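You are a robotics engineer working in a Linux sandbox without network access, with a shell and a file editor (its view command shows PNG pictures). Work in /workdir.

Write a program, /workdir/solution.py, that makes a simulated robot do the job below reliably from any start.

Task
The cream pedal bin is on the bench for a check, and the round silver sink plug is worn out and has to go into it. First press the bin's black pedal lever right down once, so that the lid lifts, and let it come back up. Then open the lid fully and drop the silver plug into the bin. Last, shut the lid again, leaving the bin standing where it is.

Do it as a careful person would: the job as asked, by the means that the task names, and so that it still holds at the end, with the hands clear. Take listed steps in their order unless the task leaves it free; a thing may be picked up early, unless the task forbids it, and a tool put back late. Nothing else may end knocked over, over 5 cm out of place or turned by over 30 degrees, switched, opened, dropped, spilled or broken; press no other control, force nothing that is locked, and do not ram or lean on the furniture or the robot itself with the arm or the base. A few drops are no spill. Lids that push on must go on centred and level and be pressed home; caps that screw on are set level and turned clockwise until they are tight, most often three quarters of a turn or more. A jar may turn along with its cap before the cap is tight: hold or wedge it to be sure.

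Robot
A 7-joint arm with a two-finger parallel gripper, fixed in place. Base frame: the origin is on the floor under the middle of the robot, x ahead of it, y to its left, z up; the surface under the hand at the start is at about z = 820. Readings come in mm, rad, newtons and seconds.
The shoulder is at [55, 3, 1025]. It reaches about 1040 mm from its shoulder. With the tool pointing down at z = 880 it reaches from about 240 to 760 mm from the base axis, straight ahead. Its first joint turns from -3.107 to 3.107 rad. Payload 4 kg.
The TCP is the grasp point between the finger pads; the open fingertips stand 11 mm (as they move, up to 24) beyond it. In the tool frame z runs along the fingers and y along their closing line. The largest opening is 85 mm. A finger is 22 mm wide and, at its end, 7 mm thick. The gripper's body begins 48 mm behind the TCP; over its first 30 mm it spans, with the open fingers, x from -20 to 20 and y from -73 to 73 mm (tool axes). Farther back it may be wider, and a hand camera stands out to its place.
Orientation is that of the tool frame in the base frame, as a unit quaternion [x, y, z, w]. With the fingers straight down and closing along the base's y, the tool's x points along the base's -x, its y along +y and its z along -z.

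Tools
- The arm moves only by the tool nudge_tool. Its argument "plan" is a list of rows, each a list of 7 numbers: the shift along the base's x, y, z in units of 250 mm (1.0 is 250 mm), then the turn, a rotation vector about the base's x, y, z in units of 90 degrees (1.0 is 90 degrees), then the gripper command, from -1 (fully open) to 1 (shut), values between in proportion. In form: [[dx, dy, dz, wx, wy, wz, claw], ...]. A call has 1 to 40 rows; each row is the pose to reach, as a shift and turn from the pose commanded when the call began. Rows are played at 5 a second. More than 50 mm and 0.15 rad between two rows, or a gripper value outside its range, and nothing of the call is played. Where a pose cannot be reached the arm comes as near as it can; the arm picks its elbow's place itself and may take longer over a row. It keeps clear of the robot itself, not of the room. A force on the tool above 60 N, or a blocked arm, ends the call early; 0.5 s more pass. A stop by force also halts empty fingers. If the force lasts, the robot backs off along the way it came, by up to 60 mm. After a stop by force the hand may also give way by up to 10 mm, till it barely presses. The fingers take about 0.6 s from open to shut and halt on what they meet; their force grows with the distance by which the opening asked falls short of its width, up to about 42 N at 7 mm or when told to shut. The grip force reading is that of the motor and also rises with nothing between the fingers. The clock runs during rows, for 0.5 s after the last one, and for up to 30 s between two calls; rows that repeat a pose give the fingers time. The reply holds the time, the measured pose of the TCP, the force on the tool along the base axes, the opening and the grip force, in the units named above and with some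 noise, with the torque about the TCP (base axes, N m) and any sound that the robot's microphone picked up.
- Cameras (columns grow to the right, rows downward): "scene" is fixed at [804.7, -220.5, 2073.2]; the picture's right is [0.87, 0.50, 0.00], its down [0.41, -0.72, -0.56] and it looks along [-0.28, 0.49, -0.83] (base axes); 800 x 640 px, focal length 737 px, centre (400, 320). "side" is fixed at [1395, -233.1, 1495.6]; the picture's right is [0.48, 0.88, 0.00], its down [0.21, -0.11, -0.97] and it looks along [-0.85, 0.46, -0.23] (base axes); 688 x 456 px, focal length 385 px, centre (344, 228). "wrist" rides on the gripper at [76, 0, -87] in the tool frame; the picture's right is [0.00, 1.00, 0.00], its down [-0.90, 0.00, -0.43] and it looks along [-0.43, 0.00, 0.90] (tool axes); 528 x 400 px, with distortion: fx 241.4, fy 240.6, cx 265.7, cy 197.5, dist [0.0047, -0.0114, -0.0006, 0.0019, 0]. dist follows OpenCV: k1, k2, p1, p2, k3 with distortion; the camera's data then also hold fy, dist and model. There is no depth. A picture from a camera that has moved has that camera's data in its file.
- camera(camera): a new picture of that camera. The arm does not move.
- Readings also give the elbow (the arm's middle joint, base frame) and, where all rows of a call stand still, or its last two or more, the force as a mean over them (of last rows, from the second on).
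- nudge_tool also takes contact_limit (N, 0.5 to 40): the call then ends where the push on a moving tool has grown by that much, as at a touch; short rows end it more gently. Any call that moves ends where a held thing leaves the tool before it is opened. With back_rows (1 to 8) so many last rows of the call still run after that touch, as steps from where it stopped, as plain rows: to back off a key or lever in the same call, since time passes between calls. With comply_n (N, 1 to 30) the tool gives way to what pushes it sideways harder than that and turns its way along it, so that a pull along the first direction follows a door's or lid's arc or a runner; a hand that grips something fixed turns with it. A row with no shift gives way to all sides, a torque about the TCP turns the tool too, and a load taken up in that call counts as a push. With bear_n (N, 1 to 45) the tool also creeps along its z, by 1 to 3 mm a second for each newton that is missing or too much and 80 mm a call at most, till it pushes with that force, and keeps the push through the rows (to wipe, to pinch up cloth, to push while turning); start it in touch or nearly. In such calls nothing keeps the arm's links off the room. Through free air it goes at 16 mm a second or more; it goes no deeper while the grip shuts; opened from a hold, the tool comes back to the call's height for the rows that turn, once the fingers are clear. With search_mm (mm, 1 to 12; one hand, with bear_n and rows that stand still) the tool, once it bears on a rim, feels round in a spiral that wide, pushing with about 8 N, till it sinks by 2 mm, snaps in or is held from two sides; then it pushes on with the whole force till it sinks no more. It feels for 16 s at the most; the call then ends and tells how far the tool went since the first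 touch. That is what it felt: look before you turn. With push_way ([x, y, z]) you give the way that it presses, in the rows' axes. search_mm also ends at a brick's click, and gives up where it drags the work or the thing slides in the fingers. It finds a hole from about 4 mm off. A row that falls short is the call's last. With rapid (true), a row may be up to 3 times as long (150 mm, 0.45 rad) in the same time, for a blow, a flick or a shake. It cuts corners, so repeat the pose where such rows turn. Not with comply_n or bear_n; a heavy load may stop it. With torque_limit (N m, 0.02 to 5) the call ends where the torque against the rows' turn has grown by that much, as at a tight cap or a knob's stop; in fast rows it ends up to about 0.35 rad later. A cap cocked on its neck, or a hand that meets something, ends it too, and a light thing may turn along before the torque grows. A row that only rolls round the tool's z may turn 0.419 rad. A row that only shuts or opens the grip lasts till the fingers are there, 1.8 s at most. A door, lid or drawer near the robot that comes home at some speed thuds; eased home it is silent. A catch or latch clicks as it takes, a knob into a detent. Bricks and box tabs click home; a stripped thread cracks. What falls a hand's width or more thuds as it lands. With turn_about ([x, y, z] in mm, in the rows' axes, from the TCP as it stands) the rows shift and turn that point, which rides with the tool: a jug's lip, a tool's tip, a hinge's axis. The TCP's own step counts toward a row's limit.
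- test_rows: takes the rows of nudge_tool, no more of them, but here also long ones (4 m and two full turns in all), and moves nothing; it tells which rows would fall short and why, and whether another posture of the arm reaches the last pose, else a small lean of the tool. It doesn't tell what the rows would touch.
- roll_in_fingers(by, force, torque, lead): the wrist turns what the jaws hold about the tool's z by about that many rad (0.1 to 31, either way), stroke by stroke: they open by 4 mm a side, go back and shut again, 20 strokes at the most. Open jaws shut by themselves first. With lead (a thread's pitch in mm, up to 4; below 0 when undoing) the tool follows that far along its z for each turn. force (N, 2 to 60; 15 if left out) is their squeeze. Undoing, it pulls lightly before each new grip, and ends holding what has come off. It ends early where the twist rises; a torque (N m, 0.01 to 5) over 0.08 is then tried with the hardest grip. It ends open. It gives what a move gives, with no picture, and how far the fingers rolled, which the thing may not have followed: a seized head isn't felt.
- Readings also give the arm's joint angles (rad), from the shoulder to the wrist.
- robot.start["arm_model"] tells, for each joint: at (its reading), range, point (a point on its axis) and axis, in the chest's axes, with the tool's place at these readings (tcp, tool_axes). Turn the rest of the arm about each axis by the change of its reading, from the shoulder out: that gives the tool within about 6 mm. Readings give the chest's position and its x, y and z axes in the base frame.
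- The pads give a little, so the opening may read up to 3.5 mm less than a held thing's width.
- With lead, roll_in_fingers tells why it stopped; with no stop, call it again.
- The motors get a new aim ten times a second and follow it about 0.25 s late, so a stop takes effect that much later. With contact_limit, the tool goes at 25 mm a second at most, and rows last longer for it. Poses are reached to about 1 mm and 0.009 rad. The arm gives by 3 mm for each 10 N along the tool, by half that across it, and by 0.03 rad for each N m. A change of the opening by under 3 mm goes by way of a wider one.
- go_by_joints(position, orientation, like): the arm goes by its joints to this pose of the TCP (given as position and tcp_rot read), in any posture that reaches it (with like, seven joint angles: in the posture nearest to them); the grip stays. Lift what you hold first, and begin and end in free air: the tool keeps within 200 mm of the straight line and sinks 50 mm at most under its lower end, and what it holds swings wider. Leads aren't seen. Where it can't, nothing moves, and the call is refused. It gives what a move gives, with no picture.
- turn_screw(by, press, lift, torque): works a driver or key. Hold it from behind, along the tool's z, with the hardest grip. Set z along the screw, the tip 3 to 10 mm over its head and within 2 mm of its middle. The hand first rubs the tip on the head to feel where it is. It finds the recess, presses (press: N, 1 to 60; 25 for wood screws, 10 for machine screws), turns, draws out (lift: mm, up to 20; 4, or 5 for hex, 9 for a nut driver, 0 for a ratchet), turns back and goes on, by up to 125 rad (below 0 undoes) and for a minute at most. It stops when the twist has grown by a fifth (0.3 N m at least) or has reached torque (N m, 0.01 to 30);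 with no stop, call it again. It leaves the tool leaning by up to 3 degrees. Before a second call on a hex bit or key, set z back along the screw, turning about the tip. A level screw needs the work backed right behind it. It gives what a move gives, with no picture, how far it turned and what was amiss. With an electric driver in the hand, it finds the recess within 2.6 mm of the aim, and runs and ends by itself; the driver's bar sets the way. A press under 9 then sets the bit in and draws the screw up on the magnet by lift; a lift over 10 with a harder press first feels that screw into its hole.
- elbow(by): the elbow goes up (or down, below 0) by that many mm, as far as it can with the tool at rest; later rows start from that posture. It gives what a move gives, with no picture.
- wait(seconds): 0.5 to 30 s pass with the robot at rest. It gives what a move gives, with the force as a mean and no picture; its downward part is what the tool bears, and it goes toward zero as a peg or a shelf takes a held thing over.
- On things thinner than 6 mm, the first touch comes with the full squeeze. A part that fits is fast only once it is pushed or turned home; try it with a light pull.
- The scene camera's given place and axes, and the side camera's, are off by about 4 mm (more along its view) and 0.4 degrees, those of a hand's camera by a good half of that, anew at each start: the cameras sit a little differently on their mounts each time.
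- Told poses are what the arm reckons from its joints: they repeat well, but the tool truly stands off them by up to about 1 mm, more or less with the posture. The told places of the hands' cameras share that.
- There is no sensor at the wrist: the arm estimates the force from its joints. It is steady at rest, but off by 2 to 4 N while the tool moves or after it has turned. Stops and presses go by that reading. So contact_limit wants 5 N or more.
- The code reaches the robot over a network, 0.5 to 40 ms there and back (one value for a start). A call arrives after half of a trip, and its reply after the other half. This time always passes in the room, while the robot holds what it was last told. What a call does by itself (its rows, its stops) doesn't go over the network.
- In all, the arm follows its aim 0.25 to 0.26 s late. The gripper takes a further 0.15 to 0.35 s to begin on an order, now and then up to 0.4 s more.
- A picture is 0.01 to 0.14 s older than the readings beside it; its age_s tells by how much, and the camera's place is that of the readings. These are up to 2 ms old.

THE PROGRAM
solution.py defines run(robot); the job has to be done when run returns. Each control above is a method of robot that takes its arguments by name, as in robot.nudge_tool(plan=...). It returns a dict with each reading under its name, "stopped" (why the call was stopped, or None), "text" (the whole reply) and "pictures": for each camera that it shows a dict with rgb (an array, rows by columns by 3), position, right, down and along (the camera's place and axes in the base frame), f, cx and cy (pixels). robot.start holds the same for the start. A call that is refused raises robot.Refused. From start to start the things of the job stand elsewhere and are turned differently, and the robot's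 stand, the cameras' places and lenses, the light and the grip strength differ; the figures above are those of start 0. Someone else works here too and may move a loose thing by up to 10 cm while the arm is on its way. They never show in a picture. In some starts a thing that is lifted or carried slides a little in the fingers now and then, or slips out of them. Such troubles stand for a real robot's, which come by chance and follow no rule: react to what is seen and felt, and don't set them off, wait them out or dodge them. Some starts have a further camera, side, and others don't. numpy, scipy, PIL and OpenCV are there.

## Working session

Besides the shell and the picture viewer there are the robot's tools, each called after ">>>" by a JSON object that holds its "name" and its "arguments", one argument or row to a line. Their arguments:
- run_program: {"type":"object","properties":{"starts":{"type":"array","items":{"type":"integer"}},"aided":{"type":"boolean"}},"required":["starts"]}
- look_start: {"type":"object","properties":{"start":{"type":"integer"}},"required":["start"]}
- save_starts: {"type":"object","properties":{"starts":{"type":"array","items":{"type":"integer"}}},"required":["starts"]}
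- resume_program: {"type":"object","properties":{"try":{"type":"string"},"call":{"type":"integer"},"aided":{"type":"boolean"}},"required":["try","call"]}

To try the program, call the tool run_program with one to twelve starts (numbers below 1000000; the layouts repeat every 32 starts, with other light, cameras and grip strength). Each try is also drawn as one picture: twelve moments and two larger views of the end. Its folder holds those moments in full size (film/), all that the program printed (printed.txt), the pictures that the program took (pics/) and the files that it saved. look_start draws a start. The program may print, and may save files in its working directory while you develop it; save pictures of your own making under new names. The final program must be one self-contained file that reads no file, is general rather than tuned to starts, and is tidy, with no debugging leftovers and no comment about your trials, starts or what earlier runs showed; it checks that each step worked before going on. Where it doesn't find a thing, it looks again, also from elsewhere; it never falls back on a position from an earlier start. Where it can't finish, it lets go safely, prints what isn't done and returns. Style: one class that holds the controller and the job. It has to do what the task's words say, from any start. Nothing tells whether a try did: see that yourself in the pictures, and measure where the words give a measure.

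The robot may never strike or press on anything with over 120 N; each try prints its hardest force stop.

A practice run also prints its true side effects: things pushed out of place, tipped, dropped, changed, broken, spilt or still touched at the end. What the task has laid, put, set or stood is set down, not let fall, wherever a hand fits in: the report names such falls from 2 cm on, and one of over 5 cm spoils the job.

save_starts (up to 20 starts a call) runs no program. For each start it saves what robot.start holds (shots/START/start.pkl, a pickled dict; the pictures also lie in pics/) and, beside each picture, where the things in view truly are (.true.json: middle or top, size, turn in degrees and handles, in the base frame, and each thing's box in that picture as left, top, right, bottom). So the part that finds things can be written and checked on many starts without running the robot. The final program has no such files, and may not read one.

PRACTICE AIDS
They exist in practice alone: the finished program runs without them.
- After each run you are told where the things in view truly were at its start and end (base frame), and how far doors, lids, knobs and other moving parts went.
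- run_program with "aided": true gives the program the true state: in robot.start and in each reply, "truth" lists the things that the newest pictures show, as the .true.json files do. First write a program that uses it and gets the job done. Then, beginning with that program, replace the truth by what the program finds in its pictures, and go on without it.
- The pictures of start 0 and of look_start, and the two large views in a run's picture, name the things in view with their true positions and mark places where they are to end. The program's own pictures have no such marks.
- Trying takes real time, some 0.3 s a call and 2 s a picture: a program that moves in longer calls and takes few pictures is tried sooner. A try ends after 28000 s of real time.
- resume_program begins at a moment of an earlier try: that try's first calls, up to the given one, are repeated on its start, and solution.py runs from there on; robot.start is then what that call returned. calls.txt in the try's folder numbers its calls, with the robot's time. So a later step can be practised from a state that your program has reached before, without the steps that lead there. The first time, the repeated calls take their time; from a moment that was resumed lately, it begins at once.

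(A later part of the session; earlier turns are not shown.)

```bash
cd /workdir && cat mk.sh && wc -l src/*.py && cat src/a_head.py src/b_arm.py
```

```text
#!/bin/sh
cd /workdir
if [ "$1" = final ]; then cat src/[abcd]_*.py | grep -v '#DEV$' > solution.py; else cat src/[abcd]_*.py src/dev.py "$@" > solution.py; fi
python -c "import solution"
  170 src/a_head.py
   11 src/aided.py
  296 src/b_arm.py
  308 src/c_see.py
  330 src/d_job.py
   23 src/dev.py
 1138 total
"""Pedal bin: tread the pedal once, open the lid, drop the sink plug in, shut the lid.

Lengths are in mm and poses are 4 x 4 matrices in the base frame. Most geometry works on
stacks of poses, so that many ways to do a step can be compared on a model of the arm.
"""
import itertools
import warnings

import cv2
import numpy as np
from scipy import ndimage
from scipy.spatial import ConvexHull
from scipy.spatial.transform import Rotation

UP = np.array([0.0, 0.0, 1.0])
BENCH = 820.0

# The bin. Radii count from its axis, heights from the floor.
BIN_RADIUS = 125.0
HINGE_Z = BENCH + 349
LID_STOP = np.radians(94)
TAB_RADIUS = 145.0
PEDAL_RADIUS = 150.0
PEDAL_UP, PEDAL_DOWN = BENCH + 44, BENCH + 14.5

# The lid's angle at each pose of the paths that open and shut it.
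OPENING = np.radians([0, 0, 0, 0, 8, 16, 24, 32, 40, 48, 56, 64, 72, 80, 87, 93.5, 93.5, 93.5])
CLOSING = np.radians([94, 94, 94, 88, 81, 75, 68, 61, 54, 47, 40, 32, 24, 15, 6, 0, 0, 0, 0])

# The plug.
PLUG_RADIUS = 34.0
KNOB_HEIGHT = 19.5
# How it can lie after a fall, as the knob's bearing and tilt: on its knob, or on knob and rim.
OVERTURNED = np.radians([(0, 180)] + [(bearing, 138) for bearing in range(0, 360, 20)])

# The hand and the robot's own camera mast.
OPEN, SHUT = 85.0, 0.0
MAST = np.array([-50.0, 165.0])
MAST_HEAD = np.array([-20.0, 160.0, 1543.0])
# The right half of the open hand as its own camera sees it, in units of the focal length.
HAND_IN_VIEW = np.array([(0.36, 0.13), (0.49, 0.13), (0.75, 0.42), (1.2, 0.46), (1.2, 0.9),
                         (0, 0.9), (0, 0.66), (0.43, 0.66), (0.34, 0.3)])


def unit(v):
    return v / np.linalg.norm(v, axis=-1, keepdims=True)


def dot(a, b):
    return np.sum(a * b, axis=-1, keepdims=True)


def within(values, bounds):
    return ((values > bounds[0]) & (values < bounds[1])).all(axis=-1)


def level(angle):
    """The horizontal unit vector with this bearing."""
    return np.stack([np.cos(angle), np.sin(angle), np.zeros_like(angle)], axis=-1)


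def pose(position, z, x):
    """The pose with the given z axis and an x axis as near to x as can be."""
    position, z, x = np.broadcast_arrays(position, unit(z), x)
    x = unit(x - z * dot(x, z))
    out = np.zeros(z.shape[:-1] + (4, 4))
    out[..., :3, :] = np.stack([x, np.cross(z, x), z, position], axis=-1)
    out[..., 3, 3] = 1
    return out


def shifted(poses, by):
    out = np.array(poses)
    out[..., :3, 3] += by
    return out


def turn_between(a, b):
    """The rotation vector (base axes) that takes pose a to pose b."""
    turn = b[..., :3, :3] @ np.swapaxes(a[..., :3, :3], -1, -2)
    vectors = Rotation.from_matrix(turn.reshape(-1, 3, 3)).as_rotvec()
    return vectors.reshape(turn.shape[:-1])


def slab_distance(*excess):
    """Signed distance to a box or cylinder, from how far a point is beyond each bound."""
    excess = np.stack(np.broadcast_arrays(*excess))
    return np.linalg.norm(np.maximum(excess, 0), axis=0) + np.minimum(excess.max(axis=0), 0)


def choices(*lists):
    """All combinations of the listed values, as one column for each list."""
    return np.array(list(itertools.product(*lists)), float).T[..., None]


def leaning(point, back, tilt, bearing, roll):
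    """The hand pointing down at a point from back away, its wrist tilted towards a bearing.

    With no roll the hand's camera is on its upper side.
    """
    back, tilt, roll = (np.asarray(v, float)[..., None] for v in (back, tilt, roll))
    z = -UP * np.cos(tilt) - level(bearing) * np.sin(tilt)
    x = UP * np.sin(tilt) - level(bearing) * np.cos(tilt)
    return pose(point - back * z, z, x * np.cos(roll) + np.cross(z, x) * np.sin(roll))


def bearing_of(v):
    return np.arctan2(v[..., 1], v[..., 0])


def round_solid(*profile, centre=0.0):
    """A solid of revolution through the given (radius, height) points."""
    ring = level(np.linspace(0, 2 * np.pi, 12 + int(0.42 * max(profile)[0]), endpoint=False))
    return ConvexHull(np.vstack([radius * ring + [centre, 0, z] for radius, z in profile]))


def plate(xs, width, zs, corner):
    """A flat block with rounded corners."""
    ring = corner * level(np.linspace(0, 2 * np.pi, 12, endpoint=False))
    inner = choices([xs[0] + corner, xs[1] - corner], [corner - width / 2, width / 2 - corner], zs)
    return ConvexHull((inner.T + ring[:, None]).reshape(-1, 3))


def bin_frames(states):
    """Frames of the round body, of what turns with the bin, and of the lid at its hinge.

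    A state is x, y, height over the bench, the pedal's bearing and the lid's angle.
    """
    foot, front, lid = states[..., :3] + BENCH * UP, level(states[..., 3]), states[..., 4:]
    hinge = foot + (HINGE_Z - BENCH) * UP - BIN_RADIUS * front
    return (pose(foot, UP, level(0.0)), pose(foot, UP, front),
            pose(hinge, UP * np.cos(lid) - front * np.sin(lid),
                 front * np.cos(lid) + UP * np.sin(lid)))


def plug_frames(states):
    """The frame of the plug's disc. A state is x, y, height, the knob's bearing and its tilt."""
    front, tilt = level(states[..., 3]), states[..., 4:]
    on_rim = PLUG_RADIUS * abs(np.sin(tilt)) + np.maximum(2.5 * np.cos(tilt), -np.cos(tilt))
    on_knob = 7 * abs(np.sin(tilt)) - 24.5 * np.cos(tilt)
    centre = states[..., :3] + (BENCH + np.maximum(on_rim, on_knob)) * UP
    return (pose(centre, UP * np.cos(tilt) + front * np.sin(tilt), np.cross(UP, front)),)


# A model is a function that gives its frames, and its parts: (solid, its frame, its tone).
BIN = bin_frames, [
    (round_solid((123.5, 0), (123.5, 27)), 0, "dark"),                  # foot
    (round_solid((122, 27), (122, 337)), 0, "cream"),                   # wall
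    (round_solid((123, 337), (123, 349)), 0, "dark"),                   # rim
    (plate((124, 174.5), 95, (36, 42), 13), 1, "dark"),                 # pedal
    (plate((-126, -116), 70, (320, 351), 2), 1, "dark"),                # hinge
    (round_solid((125, -2), (125, 6.5), (112, 20.5), (78, 33), (10, 42), centre=125), 2, "cream"),
    (plate((238, 269), 70, (0.5, 6), 8), 2, "dark")]                    # tab
# From afar the plug is a plain disc; from near by it is a hollow dish with a thin rim.
KNOB = round_solid((5, 12), (10, 16), (10, 20.5), (5, 24.5)), 0, "shiny"
PLUG_AFAR = plug_frames, [
    (round_solid((PLUG_RADIUS, -1), (PLUG_RADIUS, 1), (28, 4)), 0, "shiny"), KNOB]
PLUG_NEAR = plug_frames, [
    (round_solid((PLUG_RADIUS, -0.5), (PLUG_RADIUS, 0)), 0, "shiny"),
    (round_solid((27.5, 3), (27.5, 4)), 0, "shiny"), KNOB]

# For each tone, the mixes of red, green and blue in which its outline shows best.
MIXES = {"dark": [(-0.33, -0.33, -0.33)], "cream": [(2.5, 0, -2)],
         "shiny": [(0.33, 0.33, 0.33), (3, -4, 1)]}
# Bounds on the logarithms of red / green, green and blue / green: the plug's own,
# and by how much those of the bench differ from them.
SILVER = (-0.12, -0.7, -0.12), (0.22, 2.0, 0.18)
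GREENER = (-0.17, -0.8, -0.09), (-0.02, 0.8, 0.08)


class PedalBinJob:
    """The controller (arm model, motion, sight) and the steps of the job."""

    def __init__(self, robot):
        self.robot = robot
        self.reading = robot.start
        self.aim = self.measured()
        self.opening = OPEN
        self.heard = ""
        self.bin = None
        self.lid = 0.0
        self.plug = None
        self.fixed_cameras = [name for name in ("scene", "side") if name in robot.start["pictures"]]
        self.sightings = []
        self.mount_error = np.zeros(3)
        self.load_arm(robot.start)

    # ---------------------------------------------------------------- model of the arm

    def load_arm(self, start):
        model = start["arm_model"]
        axes, origin = np.array(start["chest axes"]), np.array(start["chest position"])
        self.model_at = np.array(model["at"])
        self.low, self.high = np.array(model["range"]).T
        self.joint_points = np.vstack([model["point"], model["tcp"]]) @ axes + origin
        self.joint_axes = unit(np.array(model["axis"]) @ axes)
        self.tool_axes = Rotation.from_matrix((np.array(model["tool_axes"]) @ axes).T).as_matrix()
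        self.shoulder = np.append(self.joint_points[0, :2], self.joint_points[1, 2])
        self.limbs = np.linalg.norm(np.diff(self.joint_points[1::2], axis=0), axis=1)

    def forward(self, joints):
        """The tool's pose, and a point on each joint's axis with its direction."""
        turn = np.broadcast_to(np.eye(3), joints.shape[:-1] + (3, 3))
        point = np.broadcast_to(self.joint_points[0], joints.shape[:-1] + (3,))
        points, axes = [], []
        for i, axis in enumerate(self.joint_axes):
            points.append(point)
            axes.append(turn @ axis)
            k = np.cross(np.eye(3), axis)
            by = (joints[..., i] - self.model_at[i])[..., None, None]
            turn = turn @ (np.eye(3) + np.sin(by) * k + (1 - np.cos(by)) * (k @ k))
            point = point + turn @ (self.joint_points[i + 1] - self.joint_points[i])
        tool = turn @ self.tool_axes
        return pose(point, tool[..., 2], tool[..., 0]), np.stack(points, -2), np.stack(axes, -2)

    def reach(self, joints, goals, rounds=3):
        """Bring postures to poses with least joint motion; also tells which got there."""
        for _ in range(rounds):
            tool, points, axes = self.forward(joints)
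            miss = np.hstack([(goals - tool)[:, :3, 3] / 300, turn_between(tool, goals)])
            sweep = np.cross(axes, tool[:, None, :3, 3] - points) / 300
            jt = np.concatenate([sweep, axes], axis=-1)
            normal = np.swapaxes(jt, 1, 2) @ jt + 1e-3 * np.eye(6)
            joints = joints + (jt @ np.linalg.solve(normal, miss[..., None]))[..., 0]
        return joints, np.linalg.norm(miss, axis=1) < 0.01

    def postures(self, goals):
        """Elbow-up postures for each pose: five swings of the elbow, two bends of the wrist."""
        upper, fore, hand = self.limbs
        line = (goals[:, :3, 3] - hand * goals[:, :3, 2] - self.shoulder)[:, None]
        span = np.clip(np.linalg.norm(line, axis=-1, keepdims=True), 200, upper + fore - 1)
        along = unit(line)
        side = unit(np.cross(UP, along))
        swing = np.array([0, -0.45, 0.45, -0.9, 0.9])[:, None]
        out = np.cross(along, side) * np.cos(swing) + side * np.sin(swing)
        rise = np.arccos((upper ** 2 + span ** 2 - fore ** 2) / (2 * upper * span))
        elbow = upper * (along * np.cos(rise) + out * np.sin(rise))
        hinge, forearm = np.cross(out, along), span * along - elbow
        first, second = (pose(elbow, z, np.cross(hinge, z))[..., :3, :3] for z in (elbow, forearm))
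        straight = self.forward(np.zeros(7))[0][:3, :3]
        third = np.swapaxes(second, -1, -2) @ goals[:, None, :3, :3] @ straight.T
        with warnings.catch_warnings():
            warnings.simplefilter("ignore")
            shoulder, wrist = (Rotation.from_matrix(m.reshape(-1, 3, 3)).as_euler("ZYZ")
                               for m in (first, third))
        bend = np.arccos(dot(unit(elbow), unit(forearm))).reshape(-1, 1)
        joints = np.hstack([shoulder * [1, 1, -1], bend, wrist * [-1, 1, -1]])
        flipped = joints * [1, 1, 1, 1, 1, -1, 1] + [0, 0, 0, 0, np.pi, 0, np.pi]
        both = np.stack([joints, flipped], axis=1).reshape(len(goals), -1, 7)
        return (both + np.pi) % (2 * np.pi) - np.pi

    def joint_room(self, joints):
        return np.minimum(joints - self.low, self.high - joints).min(axis=-1)

    def balls(self, joints, fingers=True):
        """The arm and hand as a chain of balls: their centres and radii."""
        tool, points, _ = self.forward(joints)
        hand = [(0, 0, -255, 46), (0, 0, -205, 46), (0, 0, -155, 46), (0, 0, -110, 44),
                (55, 0, -160, 45), (78, 0, -97, 32)]
        if fingers:
            hand += [(0, 42, -55, 34), (0, -42, -55, 34), (0, 0, 15, 38),
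                     (0, 42, -5, 20), (0, -42, -5, 20)]
        hand = np.array(hand, float)
        shoulder, elbow, wrist = (points[..., i, None, :] for i in (1, 3, 5))
        share = np.linspace(0.25, 1, 4)[:, None]
        balls = np.concatenate([
            shoulder + share * (elbow - shoulder), elbow + share * (wrist - elbow),
            tool[..., None, :3, 3] + hand[:, :3] @ np.swapaxes(tool[..., :3, :3], -1, -2)], -2)
        return balls, np.concatenate([[55, 50, 60, 75, 60, 50, 50, 68], hand[:, 3]])

    def clearance(self, joints, lid, fingers=True, floor=BENCH):
        """The least gap between the arm and the bench, the bin or the robot's body."""
        balls, radii = self.balls(joints, fingers)
        flat, z = balls[..., :2], balls[..., 2]
        column = slab_distance(np.linalg.norm(flat - self.shoulder[:2], axis=-1) - 65,
                               z - self.shoulder[2] - 60)
        column[..., :4] = np.inf
        mast = slab_distance(np.linalg.norm(flat - MAST, axis=-1) - 30, z - MAST_HEAD[2])
        head = slab_distance(*np.moveaxis(abs(balls - MAST_HEAD) - [60, 90, 38], -1, 0))
        # The robot watches its own parts itself, so a smaller gap to them will do.
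        gaps = [z - floor, radii + 3 * (np.min([column, mast, head], axis=0) - radii)]
        if self.bin is None:
            # Until the bin is found, it may stand anywhere that is not close to the robot.
            gaps.append(slab_distance(430 - np.linalg.norm(flat - self.shoulder[:2], axis=-1),
                                      z - HINGE_Z - 45))
        else:
            outside = np.linalg.norm(flat - self.bin[:2], axis=-1) - BIN_RADIUS
            gaps.append(slab_distance(outside, z - HINGE_Z + 80))
            gaps.append(slab_distance(abs(outside + 4) - 4, z - HINGE_Z))
            frame = self.lid_frame(lid)
            out, across, height = np.moveaxis(
                (balls - frame[..., None, :3, 3]) @ frame[..., :3, :3], -1, 0)
            gaps.append(slab_distance(np.hypot(out - BIN_RADIUS, across) - BIN_RADIUS,
                                      abs(height - 13) - 17))
            gaps.append(slab_distance(abs(out - 258) - 15, abs(across) - 38, abs(height - 2) - 3))
        return (np.min(gaps, axis=0) - radii).min(axis=-1)

    def lid_frame(self, angle):
        """The lid's frame at the hinge: x towards the tab, z out of the dome."""
        return bin_frames(self.bin_state(angle))[2]

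    def bin_state(self, lid):
        return np.stack(np.broadcast_arrays(*self.bin[:2], 0.0, self.bin[2], lid), axis=-1)

    def rank(self, paths, costs, lids, start=None, fingers=False):
        """Rank tool paths by cost and by how freely the arm follows them from end to end.

        Gives (index of the path, its postures), best first.
        """
        wrists = paths[..., :3, 3] - self.limbs[2] * paths[..., :3, 2]
        spans = np.linalg.norm(wrists - self.shoulder, axis=-1)
        index = np.flatnonzero(spans.max(axis=1) < self.limbs[:2].sum() - 4)
        if not len(index):
            return []
        if start is None:
            joints = self.postures(paths[index, 0])
            index, joints = np.repeat(index, joints.shape[1]), joints.reshape(-1, 7)
        else:
            joints = np.tile(start, (len(index), 1))
        trails, worst = np.zeros((len(index), 0, 7)), np.zeros(len(index))
        for k, lid in enumerate(np.broadcast_to(lids, paths.shape[1])):
            joints, there = self.reach(joints, paths[index, k])
            room, gap = self.joint_room(joints), self.clearance(joints, lid, fingers)
            strain = (8 * np.maximum(0.6 - room, 0) ** 2 + (np.maximum(55 - gap, 0) / 30) ** 2
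                      + 8 * np.maximum(0.35 - joints[:, 1], 0) ** 2
                      + 3 * np.maximum(0.35 - abs(joints[:, 5]), 0) ** 2)
            keep = there & (room > 0.08) & (gap > 8)
            trails = np.concatenate([trails, joints[:, None]], axis=1)[keep]
            index, joints, worst = index[keep], joints[keep], np.maximum(worst, strain)[keep]
            if not len(index):
                return []
        steps = abs(np.diff(trails, axis=1)).max(axis=2)
        total = (np.asarray(costs)[index] + worst + 0.1 * steps.sum(axis=1)
                 + steps.max(axis=1, initial=0) ** 2 + 0.1 * abs(trails[:, :, 2]).mean(axis=1)
                 + 0.04 * abs(trails[:, 0] - self.joints()).sum(axis=1))
        self.totals = np.sort(total)  #DEV
        return [(index[i], trails[i]) for i in np.argsort(total)[:200]]

    def route(self, goal, seed):
        """A short, clear way through joint space from the present posture to goal.

        The search sets out from the direct way and from ways with the upper arm raised.
        """
        rng = np.random.default_rng(seed)
        ways = np.tile(np.linspace(self.joints(), goal, 4), (200, 1, 1))
        raised = ways[100:, [0, 3]]
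        raised[..., 1] *= rng.uniform(0, 1, (100, 1)) ** 2
        ways[100:, 1:3] = raised
        for scale in (0.5, 0.7, 0.5, 0.3, 0.3, 0.2, 0.1):
            ways[1:, 1:3] += rng.uniform(0, scale, (199, 1, 1)) * (
                rng.normal(size=(199, 1, 7)) + rng.normal(size=(199, 2, 7)))
            ways[:, 1:3] = np.clip(ways[:, 1:3], self.low + 0.1, self.high - 0.1)
            trails = np.linspace(ways[:, :-1], ways[:, 1:], 12, axis=2).reshape(200, -1, 7)
            gaps = self.clearance(trails, self.lid, floor=BENCH + 70)
            ramp = 8.0 * np.arange(gaps.shape[1])
            wanted = np.minimum(70, np.minimum(gaps[0, 0] + ramp, gaps[0, -1] + ramp[::-1]))
            tips = self.forward(trails)[0][..., :3, 3]
            lack = np.maximum(wanted - gaps, 0).max(axis=1)
            cost = (lack / 10 + (lack / 25) ** 2
                    + np.linalg.norm(np.diff(ways, axis=1), axis=2).sum(axis=1)
                    + np.linalg.norm(np.diff(tips, axis=1), axis=2).sum(axis=1) / 400)
            ways[:], gaps = ways[np.argmin(cost)], gaps[np.argmin(cost)]
        print("route", np.round([gaps[0], gaps.min(), gaps[-1], cost.min()], 1))  #DEV
        return ways[0] if gaps.min() > min(25, gaps[0] - 5, gaps[-1] - 5) else None

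    # ---------------------------------------------------------------- motion

    def measured(self):
        axes = Rotation.from_quat(self.reading["tcp_rot"]).as_matrix()
        return pose(np.array(self.reading["position"]), axes[:, 2], axes[:, 0])

    def joints(self):
        return np.array(self.reading["joint angles"])

    def note(self, reading):
        self.reading = reading
        self.heard += str(reading.get("heard") or "")

    @staticmethod
    def blend(start, goal, count):
        """So many evenly spaced poses on the straight way from start to goal."""
        share = np.arange(1, count + 1)[:, None] / count
        axes = Rotation.from_rotvec(share * turn_between(start, goal)).as_matrix() @ start[:3, :3]
        return pose(start[:3, 3] + share * (goal - start)[:3, 3], axes[..., 2], axes[..., 0])

    def rows(self, poses):
        claw = np.full((len(poses), 1), 1 - 2 * self.opening / OPEN)
        return np.hstack([(poses - self.aim)[:, :3, 3] / 250,
                          turn_between(self.aim, poses) / (np.pi / 2), claw]).tolist()

    def in_reach(self, goals):
        """Whether the robot itself expects to reach these poses in turn."""
        try:
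            return "fall short" not in self.robot.test_rows(plan=self.rows(goals))["text"]
        except self.robot.Refused:
            return False

    def move(self, goals, speed=150, slack=6, **limits):
        """Go through the goals on straight lines. False if the tool was stopped or fell short."""
        poses = [self.aim]
        for goal in np.reshape(goals, (-1, 4, 4)):
            count = max(np.linalg.norm((goal - poses[-1])[:3, 3]) / (speed / 5),
                        np.linalg.norm(turn_between(poses[-1], goal)) / 0.12, 1)
            poses.extend(self.blend(poses[-1], goal, np.ceil(count)))
        poses = np.array(poses[1:] + 2 * poses[-1:])
        for part in np.array_split(poses, np.ceil(len(poses) / 40)):
            self.note(self.robot.nudge_tool(plan=self.rows(part), **limits))
            self.aim = part[-1]
            short = np.linalg.norm((self.aim - self.measured())[:3, 3]) > slack
            if self.reading["stopped"] or short or "short" in self.reading["text"]:
                self.aim = self.measured()
                return False
        return True

    def grip(self, opening):
        if opening != self.opening:
            self.opening = opening
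            self.note(self.robot.nudge_tool(plan=self.rows(np.array([self.aim] * 5))))

    def holding(self):
        return self.opening == SHUT and self.reading["width"] > 3

    def slipped(self):
        return self.opening == SHUT and not self.holding()

    def hop(self, goal, splits=5):
        """Go straight through joint space, in pieces small enough for the robot to accept."""
        trail = np.linspace(self.joints(), goal, 9)
        tools = self.forward(trail)[0]
        tips = tools[:, :3, 3]
        if np.linalg.norm(tips - np.linspace(tips[0], tips[-1], 9), axis=1).max() < 80:
            try:
                self.note(self.robot.go_by_joints(
                    position=tips[-1].tolist(), like=goal.tolist(),
                    orientation=Rotation.from_matrix(tools[-1, :3, :3]).as_quat().tolist()))
            except self.robot.Refused:
                print("REFUSED", splits, np.round(goal, 2))  #DEV
                if not splits:
                    return self.move(tools[1:])
            else:
                self.aim = self.measured() if self.reading["stopped"] else tools[-1]
                return not self.reading["stopped"] and abs(self.joints() - goal).max() < 0.3
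        return splits > 0 and self.hop(trail[4], splits - 1) and self.hop(goal, splits - 1)

    def travel(self, goal):
        """Go to a posture through free air."""
        for seed in range(3):
            way = None if self.slipped() else self.route(goal, seed)
            if way is not None and all(self.hop(posture) for posture in way[1:]):
                return True
        return False

    def begin(self, paths, costs, lids, fingers=False):
        """Go to the start of the best path that the arm can follow, and give its index."""
        tried = []
        for index, trail in self.rank(paths, costs, lids, fingers=fingers):
            if any(abs(trail - other).max() < 0.5 for other in tried):
                continue
            if self.travel(trail[0]) and self.in_reach(paths[index]):
                return index
            print("NOT FOLLOWED", np.round(trail[[0, -1]], 2))  #DEV
            tried.append(trail)
            if len(tried) == 5 or self.slipped():
                break
        return None
```

```bash
cd /workdir && cat src/d_job.py
```

```text
    # ---------------------------------------------------------------- the pedal

    def pedal_paths(self):
        """Ways to tread with shut fingers: look from afar, hover, push past the stop."""
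        tilt, turn, roll = np.radians(choices(
            [24, 32, 40, 50], [0, -25, 25, -50, 50], range(0, 360, 30)))
        centre = np.append(self.bin[:2], 0) + PEDAL_RADIUS * level(self.bin[2])
        corner = np.sin(tilt) * (11 * abs(np.cos(roll)) + 7 * abs(np.sin(roll)))
        heights = corner + [PEDAL_UP + 25, PEDAL_UP + 20, PEDAL_UP + 12, PEDAL_DOWN]
        backs = self.fingertip(SHUT) + np.array([90, 45, 0, 0])
        paths = leaning(centre + heights[..., None] * UP, backs, tilt, self.bin[2] + turn, roll)
        return paths, (1.5 * tilt + 0.4 * abs(turn) + 0.2 * abs(np.sin(roll)))[:, 0]

    def line_up(self, make_paths, lids):
        """Go to the start of a path at the bin and check from there where the bin stands."""
        self.grip(OPEN)
        for _ in range(4):
            planned_for = self.bin
            index = self.begin(*make_paths(), lids)
            if index is None:
                raise RuntimeError("the arm finds no way to the bin")
            print("choice", index, np.round(self.totals[:2], 2))  #DEV
            if self.check_bin() and self.bin_shift(planned_for) < 25:
                return make_paths()[0][index]
        raise RuntimeError("the bin cannot be made out from near by")

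    def bin_shift(self, before):
        return np.linalg.norm(self.bin[:2] - before[:2]) + TAB_RADIUS * np.linalg.norm(
            level(self.bin[2]) - level(before[2]))

    def press_pedal(self):
        """Tread the pedal right down and let it up so slowly that the lid comes home softly."""
        for _ in range(3):
            path = self.line_up(self.pedal_paths, self.lid)
            self.grip(SHUT)
            if not self.move(path[:3], 80):
                self.move(path[0], 80)
                continue
            on_stop = self.tread(path[3])
            seen = self.see_lid(self.fixed_cameras)
            lifted = self.lid > np.radians(40 if on_stop else 62) if seen else on_stop
            travel = PEDAL_UP - PEDAL_DOWN
            if self.aim[2, 3] < path[3, 2, 3] + travel - 12:
                self.move(shifted(path[3], (travel - 12) * UP), 8, slack=20)
                self.move(shifted(path[3], (travel - 2) * UP), 1, slack=20)
            self.move(path[2::-1])
            self.check_lid(self.fixed_cameras)
            if lifted:
                return
            if on_stop:
                raise RuntimeError("the pedal goes down, but the lid does not lift")
        raise RuntimeError("the pedal does not go down")

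    def tread(self, bottom):
        """Push until the force climbs while the hand stays: the pedal is then on its stop."""
        free, height = self.reading["ft_force"][2], np.inf
        for beyond in range(4, 22, 3):
            went = self.move(shifted(bottom, -beyond * UP), 15, slack=30, contact_limit=35)
            before, height = height, self.reading["position"][2]
            if not went or (self.reading["ft_force"][2] - free > 17 and before - height < 1):
                print("tread", height - bottom[2, 3])  #DEV
                return abs(height - bottom[2, 3]) < 6
        return False

    # ---------------------------------------------------------------- the lid

    def hook(self, angle, pitch, yaw, spot, roll):
        """The open hand with one fingertip at a spot given in the lid's frame.

        The fingers point at the hinge, turned by yaw in the lid's plane and by pitch towards
        its dome; the other finger is on the dome's side. roll (1 or -1) swaps the two.
        """
        pitch, roll = pitch[..., None], roll[..., None]
        z = UP * np.sin(pitch) - level(yaw) * np.cos(pitch)
        y = UP * np.cos(pitch) + level(yaw) * np.sin(pitch)
        tcp = spot + y * OPEN / 2 - z * self.fingertip(OPEN)
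        return self.lid_frame(angle) @ pose(tcp, z, roll * np.cross(y, z))

    @staticmethod
    def under_tab(pitch, yaw):
        """The spot at which a fingertip bears the tab and stays clear of the bin's wall."""
        out = 2 * BIN_RADIUS + 8 + 11 * abs(np.sin(yaw)) + 4 * np.sin(np.maximum(pitch, 0))
        overlap = 14 / np.maximum(np.cos(yaw), 0.35)
        return np.stack([out, 0 * out, 1.5 + overlap * np.tan(np.minimum(pitch, 0))], axis=-1)

    def opening_paths(self):
        """Ways to slide a finger under the tab, swing the lid to its stop and draw back."""
        *angles, roll = choices([-35, -20, -5], [0, -25, 25, -45, 45], [40, 60, 80, 100],
                                [0, -30, 30, -60, 60, -85, 85], [1, -1])
        pitch0, yaw0, pitch1, yaw1 = np.radians(angles)
        share = np.maximum(OPENING, self.lid) / LID_STOP
        pitch, yaw = pitch0 + share * (pitch1 - pitch0), yaw0 + share * (yaw1 - yaw0)
        spot = self.under_tab(pitch, yaw)
        spot[:, :3, 2] += [45, -12, -12]
        paths = self.hook(share * LID_STOP, pitch, yaw, spot, roll)
        for k, back in ((0, 80), (1, 30), (-2, 40), (-1, 90)):
            paths[:, k, :3, 3] -= back * paths[:, k, :3, 2]
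        costs = (0.6 * abs(pitch0 + 0.1) + 0.5 * yaw0 ** 2 + 0.15 * abs(yaw1)
                 + 0.2 * abs(pitch1 - 1.2))
        return paths, costs[:, 0]

    def closing_paths(self):
        """Ways to take the lid's edge between the open fingers, tip it and ease it down.

        The finger behind pulls the lid over its balance; the finger in front then bears it,
        slides out to the tab and lets the lid down on the rim.
        """
        *angles, roll = choices([-35, -20, -5], [0, -25, 25, -45, 45], [40, 50, 60, 68],
                                [0, -40, 40, -60, 60, -80, 80, -100, 100], [0, -22, 22], [1, -1])
        pitch0, yaw0, pitch1, where, skew = np.radians(angles)
        degrees = np.degrees(CLOSING)
        tipped, slid, turned = (np.interp(degrees, span, [1, 0])
                                for span in ([68, 94], [40, 68], [6, 68]))
        steep = np.maximum(pitch1 - np.radians(60), 0)
        bearing_pitch = np.radians(40) + 1.5 * steep
        pitch = pitch1 + tipped * (bearing_pitch - pitch1) + turned * (pitch0 - bearing_pitch)
        yaw = where + skew + turned * (yaw0 - where - skew)
        radius, thickness = np.where(where == 0, TAB_RADIUS, BIN_RADIUS), 8
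        edge = [BIN_RADIUS, 0, thickness] + radius[..., None] * level(where)
        depth, span = 28 - 50 * steep, OPEN - 6
        inwards = span * np.sin(pitch) + depth * np.cos(pitch) - 11 * abs(np.tan(skew))
        height = depth * np.sin(pitch) - span * np.cos(pitch)
        around_edge = edge - inwards[..., None] * level(yaw) + height[..., None] * UP
        around_edge[:, degrees < 68] = around_edge[:, [np.argmin(abs(degrees - 68))]]
        spot = around_edge + slid[:, None] * (self.under_tab(pitch, yaw) - around_edge)
        spot[:, -3:, 2] -= 12
        paths = self.hook(np.minimum(CLOSING, self.lid), pitch, yaw, spot, roll)
        for k, back in ((0, 90), (1, 45), (-2, 40), (-1, 80)):
            paths[:, k, :3, 3] -= back * paths[:, k, :3, 2]
        costs = (0.6 * abs(pitch0 + 0.1) + 0.5 * yaw0 ** 2 + pitch1 + 0.3 * abs(skew)
                 + 0.15 * where ** 2 + 8 * steep)
        return paths, costs[:, 0]

    def swing_lid(self, path, gentle_from):
        """Feel into the hold at the start of a path, follow it and draw the hand back."""
        if self.move(path[:2], 80) and self.move(path[2], 40, contact_limit=8):
            legs = (path[3], 40), (path[4:gentle_from], 80), (path[gentle_from:-2], 10)
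            for goals, speed in legs:
                if not self.move(goals, speed):
                    break
        self.move(shifted(self.aim, -80 * self.aim[:3, 2]), 100)
        self.check_lid(["wrist", "scene"])

    def open_lid(self):
        for _ in range(3):
            self.swing_lid(self.line_up(self.opening_paths, np.maximum(OPENING, self.lid)), -3)
            if self.lid == LID_STOP:
                return
        raise RuntimeError("the lid does not stay fully open")

    def shut_lid(self):
        for _ in range(3):
            if self.lid > 0:
                self.swing_lid(self.line_up(self.closing_paths, np.minimum(CLOSING, self.lid)), -4)
        if self.lid > 0:
            raise RuntimeError("the lid does not shut")

    @staticmethod
    def fingertip(opening):
        """How far the fingertips stand beyond the TCP."""
        return np.interp(opening, [0, 20, 40, 60, OPEN], [24, 24, 22.5, 19, 11])

    # ---------------------------------------------------------------- the plug

    def grasp_paths(self, plug):
        """Ways to take an upright plug by its knob, or an overturned one across its disc."""
        disc = plug_frames(plug)[0]
        inward = bearing_of(self.shoulder - disc[:3, 3])
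        tilts, approach = [0, 12, 22, 30, 38, 46, 54], np.array([130, 85, 40, 0])
        if disc[2, 2] > 0.5:
            tilt, turn, roll = np.radians(choices(tilts, [0, -30, 30, -60, 60, -90, 90], [0, 180]))
            backs = approach + self.fingertip(20) - (9 - 9 * np.sin(tilt)) / np.cos(tilt)
            knob = disc[:3, 3] + KNOB_HEIGHT * disc[:3, 2]
            paths = leaning(knob, backs, tilt, inward + turn, roll)
        else:
            tilt, turn, roll = np.radians(choices(tilts, range(-180, 180, 10), [0, 180]))
            backs = approach + max(0, BENCH + 28 - disc[2, 3])
            paths = leaning(disc[:3, 3], backs, tilt, inward + turn, roll)
        askew = paths[:, :1, :3, 1] @ disc[:3, 2]
        knuckles = paths[:, -1, :2] @ np.array([[0, 73, -55, 1], [0, -73, -55, 1]]).T
        gap = np.linalg.norm(knuckles - self.bin[:2, None], axis=1).min(axis=1) - BIN_RADIUS
        costs = 2.5 * tilt + 0.1 * abs(turn) + 40 * askew ** 2
        return paths, costs[:, 0] + (np.maximum(35 - gap, 0) / 12) ** 2

    def approach_plug(self):
        """Find the plug and bring the hand over it. Gives its state and the index of a grasp."""
        noted, self.plug, visited = self.plug, None, []
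        for plug in itertools.chain([noted], map(self.plug_afar, self.views())):
            if plug is None or any(np.linalg.norm(plug[:2] - spot) < 15 for spot in visited):
                continue
            visited.append(plug[:2])
            for _ in range(4):
                self.grip(OPEN)
                index = self.begin(*self.grasp_paths(plug), self.lid)
                if index is None:
                    break
                print("choice", index, np.round(self.totals[:2], 2))  #DEV
                before, plug = plug, self.plug_near(plug)
                if plug is None:
                    break
                if self.plug_shift(before, plug) < 30:
                    return plug, index
        return None, None

    @staticmethod
    def plug_shift(before, after):
        change = plug_frames(after)[0] - plug_frames(before)[0]
        return np.linalg.norm(change[:, 3]) + PLUG_RADIUS * np.linalg.norm(change[:, 2])

    def take_plug(self, plug, index):
        """Close in until the plug lies where the hand aims, then grip and lift it."""
        path = self.grasp_paths(plug)[0][index]
        near = self.move(path[:3])
        for _ in range(3):
            before, plug = plug, self.plug_near(plug) if near else None
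            if plug is None or self.plug_shift(before, plug) > 30:
                break
            path = self.grasp_paths(plug)[0][index]
            if self.plug_shift(before, plug) > 5:
                near = self.move(path[2], 60)
                continue
            self.grip(OPEN if plug[4] else 50)
            if self.move(path[2:], 60, contact_limit=12):
                self.grip(SHUT)
                if self.holding() and self.move(shifted(self.aim, 70 * UP), 60) and self.holding():
                    return True
                self.grip(OPEN)
            break
        self.move(path[0])
        return False

    def carry_paths(self):
        """Ways from here to a spot beside the bin's mouth, over its middle and down into it."""
        tilt, turn, way, radius = choices(
            np.radians([10, 20, 30, 40, 50]), np.radians([0, -30, 30, -60, 60, -90, 90, 180]),
            np.radians(range(-120, 121, 30)), [230, 330])
        centre = np.append(self.bin[:2], HINGE_Z)
        inward = bearing_of(self.shoulder - centre)
        beside = radius[..., None] * level(bearing_of(self.aim[:3, 3] - centre) + way)
        spots = centre + beside * [[1], [0], [0]] + [[70], [70], [-10]] * UP
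        paths = [np.concatenate([self.blend(self.aim, a, 10), self.blend(a, b, 5), [c]])
                 for a, b, c in leaning(spots, 25, tilt, inward, turn)]
        return np.array(paths), (tilt + 0.6 * abs(way) + 0.2 * abs(turn) + radius / 300)[:, 0]

    def carry_plug(self):
        """Let the plug go in the bin's mouth, or else set it down. True if heard to land inside."""
        lifted, self.heard = self.joints(), ""
        paths, costs = self.carry_paths()
        ranked = self.rank(paths, costs, self.lid, lifted, fingers=True)
        path = next((paths[i] for i, _ in ranked[:30] if self.in_reach(paths[i])), None)
        print("carry", len(ranked), ranked and ranked[0][0], np.round(self.totals[:2], 2))  #DEV
        if path is None:
            index = self.begin(paths[:, -2:], costs, self.lid, fingers=True)
            path = None if index is None else paths[index, -2:]
        if path is not None and self.move(path[:-1], 120):
            self.move(path[-1], 80)
        if self.over_mouth(50):
            self.grip(min(OPEN, self.reading["width"] + 25))
            self.move(shifted(self.aim, max(HINGE_Z + 90 - self.aim[2, 3], 0) * UP))
            return "thud" in self.heard
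        if self.holding():
            self.travel(lifted)
            self.set_down()
        return False

    def over_mouth(self, within):
        return np.linalg.norm(self.aim[:2, 3] - self.bin[:2]) < within

    def set_down(self):
        """Lower what the hand holds until it touches, let go and rise."""
        self.move(shifted(self.aim, (BENCH + 20 - self.aim[2, 3]) * UP), 40, contact_limit=8)
        self.grip(OPEN)
        self.move(shifted(self.aim, 80 * UP))

    def plug_in_bin(self):
        """Look into the bin from where the hand is, then from right over its mouth."""
        if self.plug_shows_in_bin():
            return True
        tilt, turn = np.radians(choices([15, 25, 33, 40, 47], [0, -25, 25, -50, 50]))
        spot = np.append(self.bin[:2], HINGE_Z + 70)
        paths = leaning(spot, 25, tilt, bearing_of(self.shoulder - spot) + turn, 0)
        self.begin(paths, 2 * abs(tilt[:, 0] - 0.4), self.lid, fingers=True)
        return self.plug_shows_in_bin()

    def drop_plug(self):
        for _ in range(8):
            plug, index = self.approach_plug()
            if plug is not None and self.take_plug(plug, index) and self.carry_plug():
                return
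            if (plug is None or self.over_mouth(BIN_RADIUS + 50)) and self.plug_in_bin():
                return
            if plug is None:
                raise RuntimeError("the plug is not seen within reach, nor in the bin")
        raise RuntimeError("the plug cannot be brought to the bin")

    # ---------------------------------------------------------------- the whole job

    def attempt(self, step):
        """Do a step; if it fails, say why."""
        try:
            step()
            return True
        except (RuntimeError, self.robot.Refused) as trouble:
            print(f"Stopped: {trouble}.")
            return False

    def withdraw(self):
        """Set down what the hand still holds, and draw it up and away from the bin."""
        if self.holding():
            self.set_down()
        self.grip(OPEN)
        if self.bin is not None and self.lid == 0:
            away = level(bearing_of(self.aim[:2, 3] - self.bin[:2]))
            self.move(shifted(self.aim, 40 * away + 120 * UP))

    def run(self):
        steps = [("press the pedal", self.press_pedal), ("open the lid", self.open_lid),
                 ("drop the plug into the bin", self.drop_plug), ("shut the lid", self.shut_lid)]
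        if self.attempt(self.find_bin):
            while steps and self.attempt(steps[0][1]):
                steps.pop(0)
        self.attempt(self.withdraw)
        if len(steps) > 1 and self.lid > 0 and self.attempt(self.shut_lid):
            steps.pop()
            self.attempt(self.withdraw)
        print("Not done: " + ", ".join(name for name, _ in steps) + "." if steps else "Done.")


def run(robot):
    PedalBinJob(robot).run()
```

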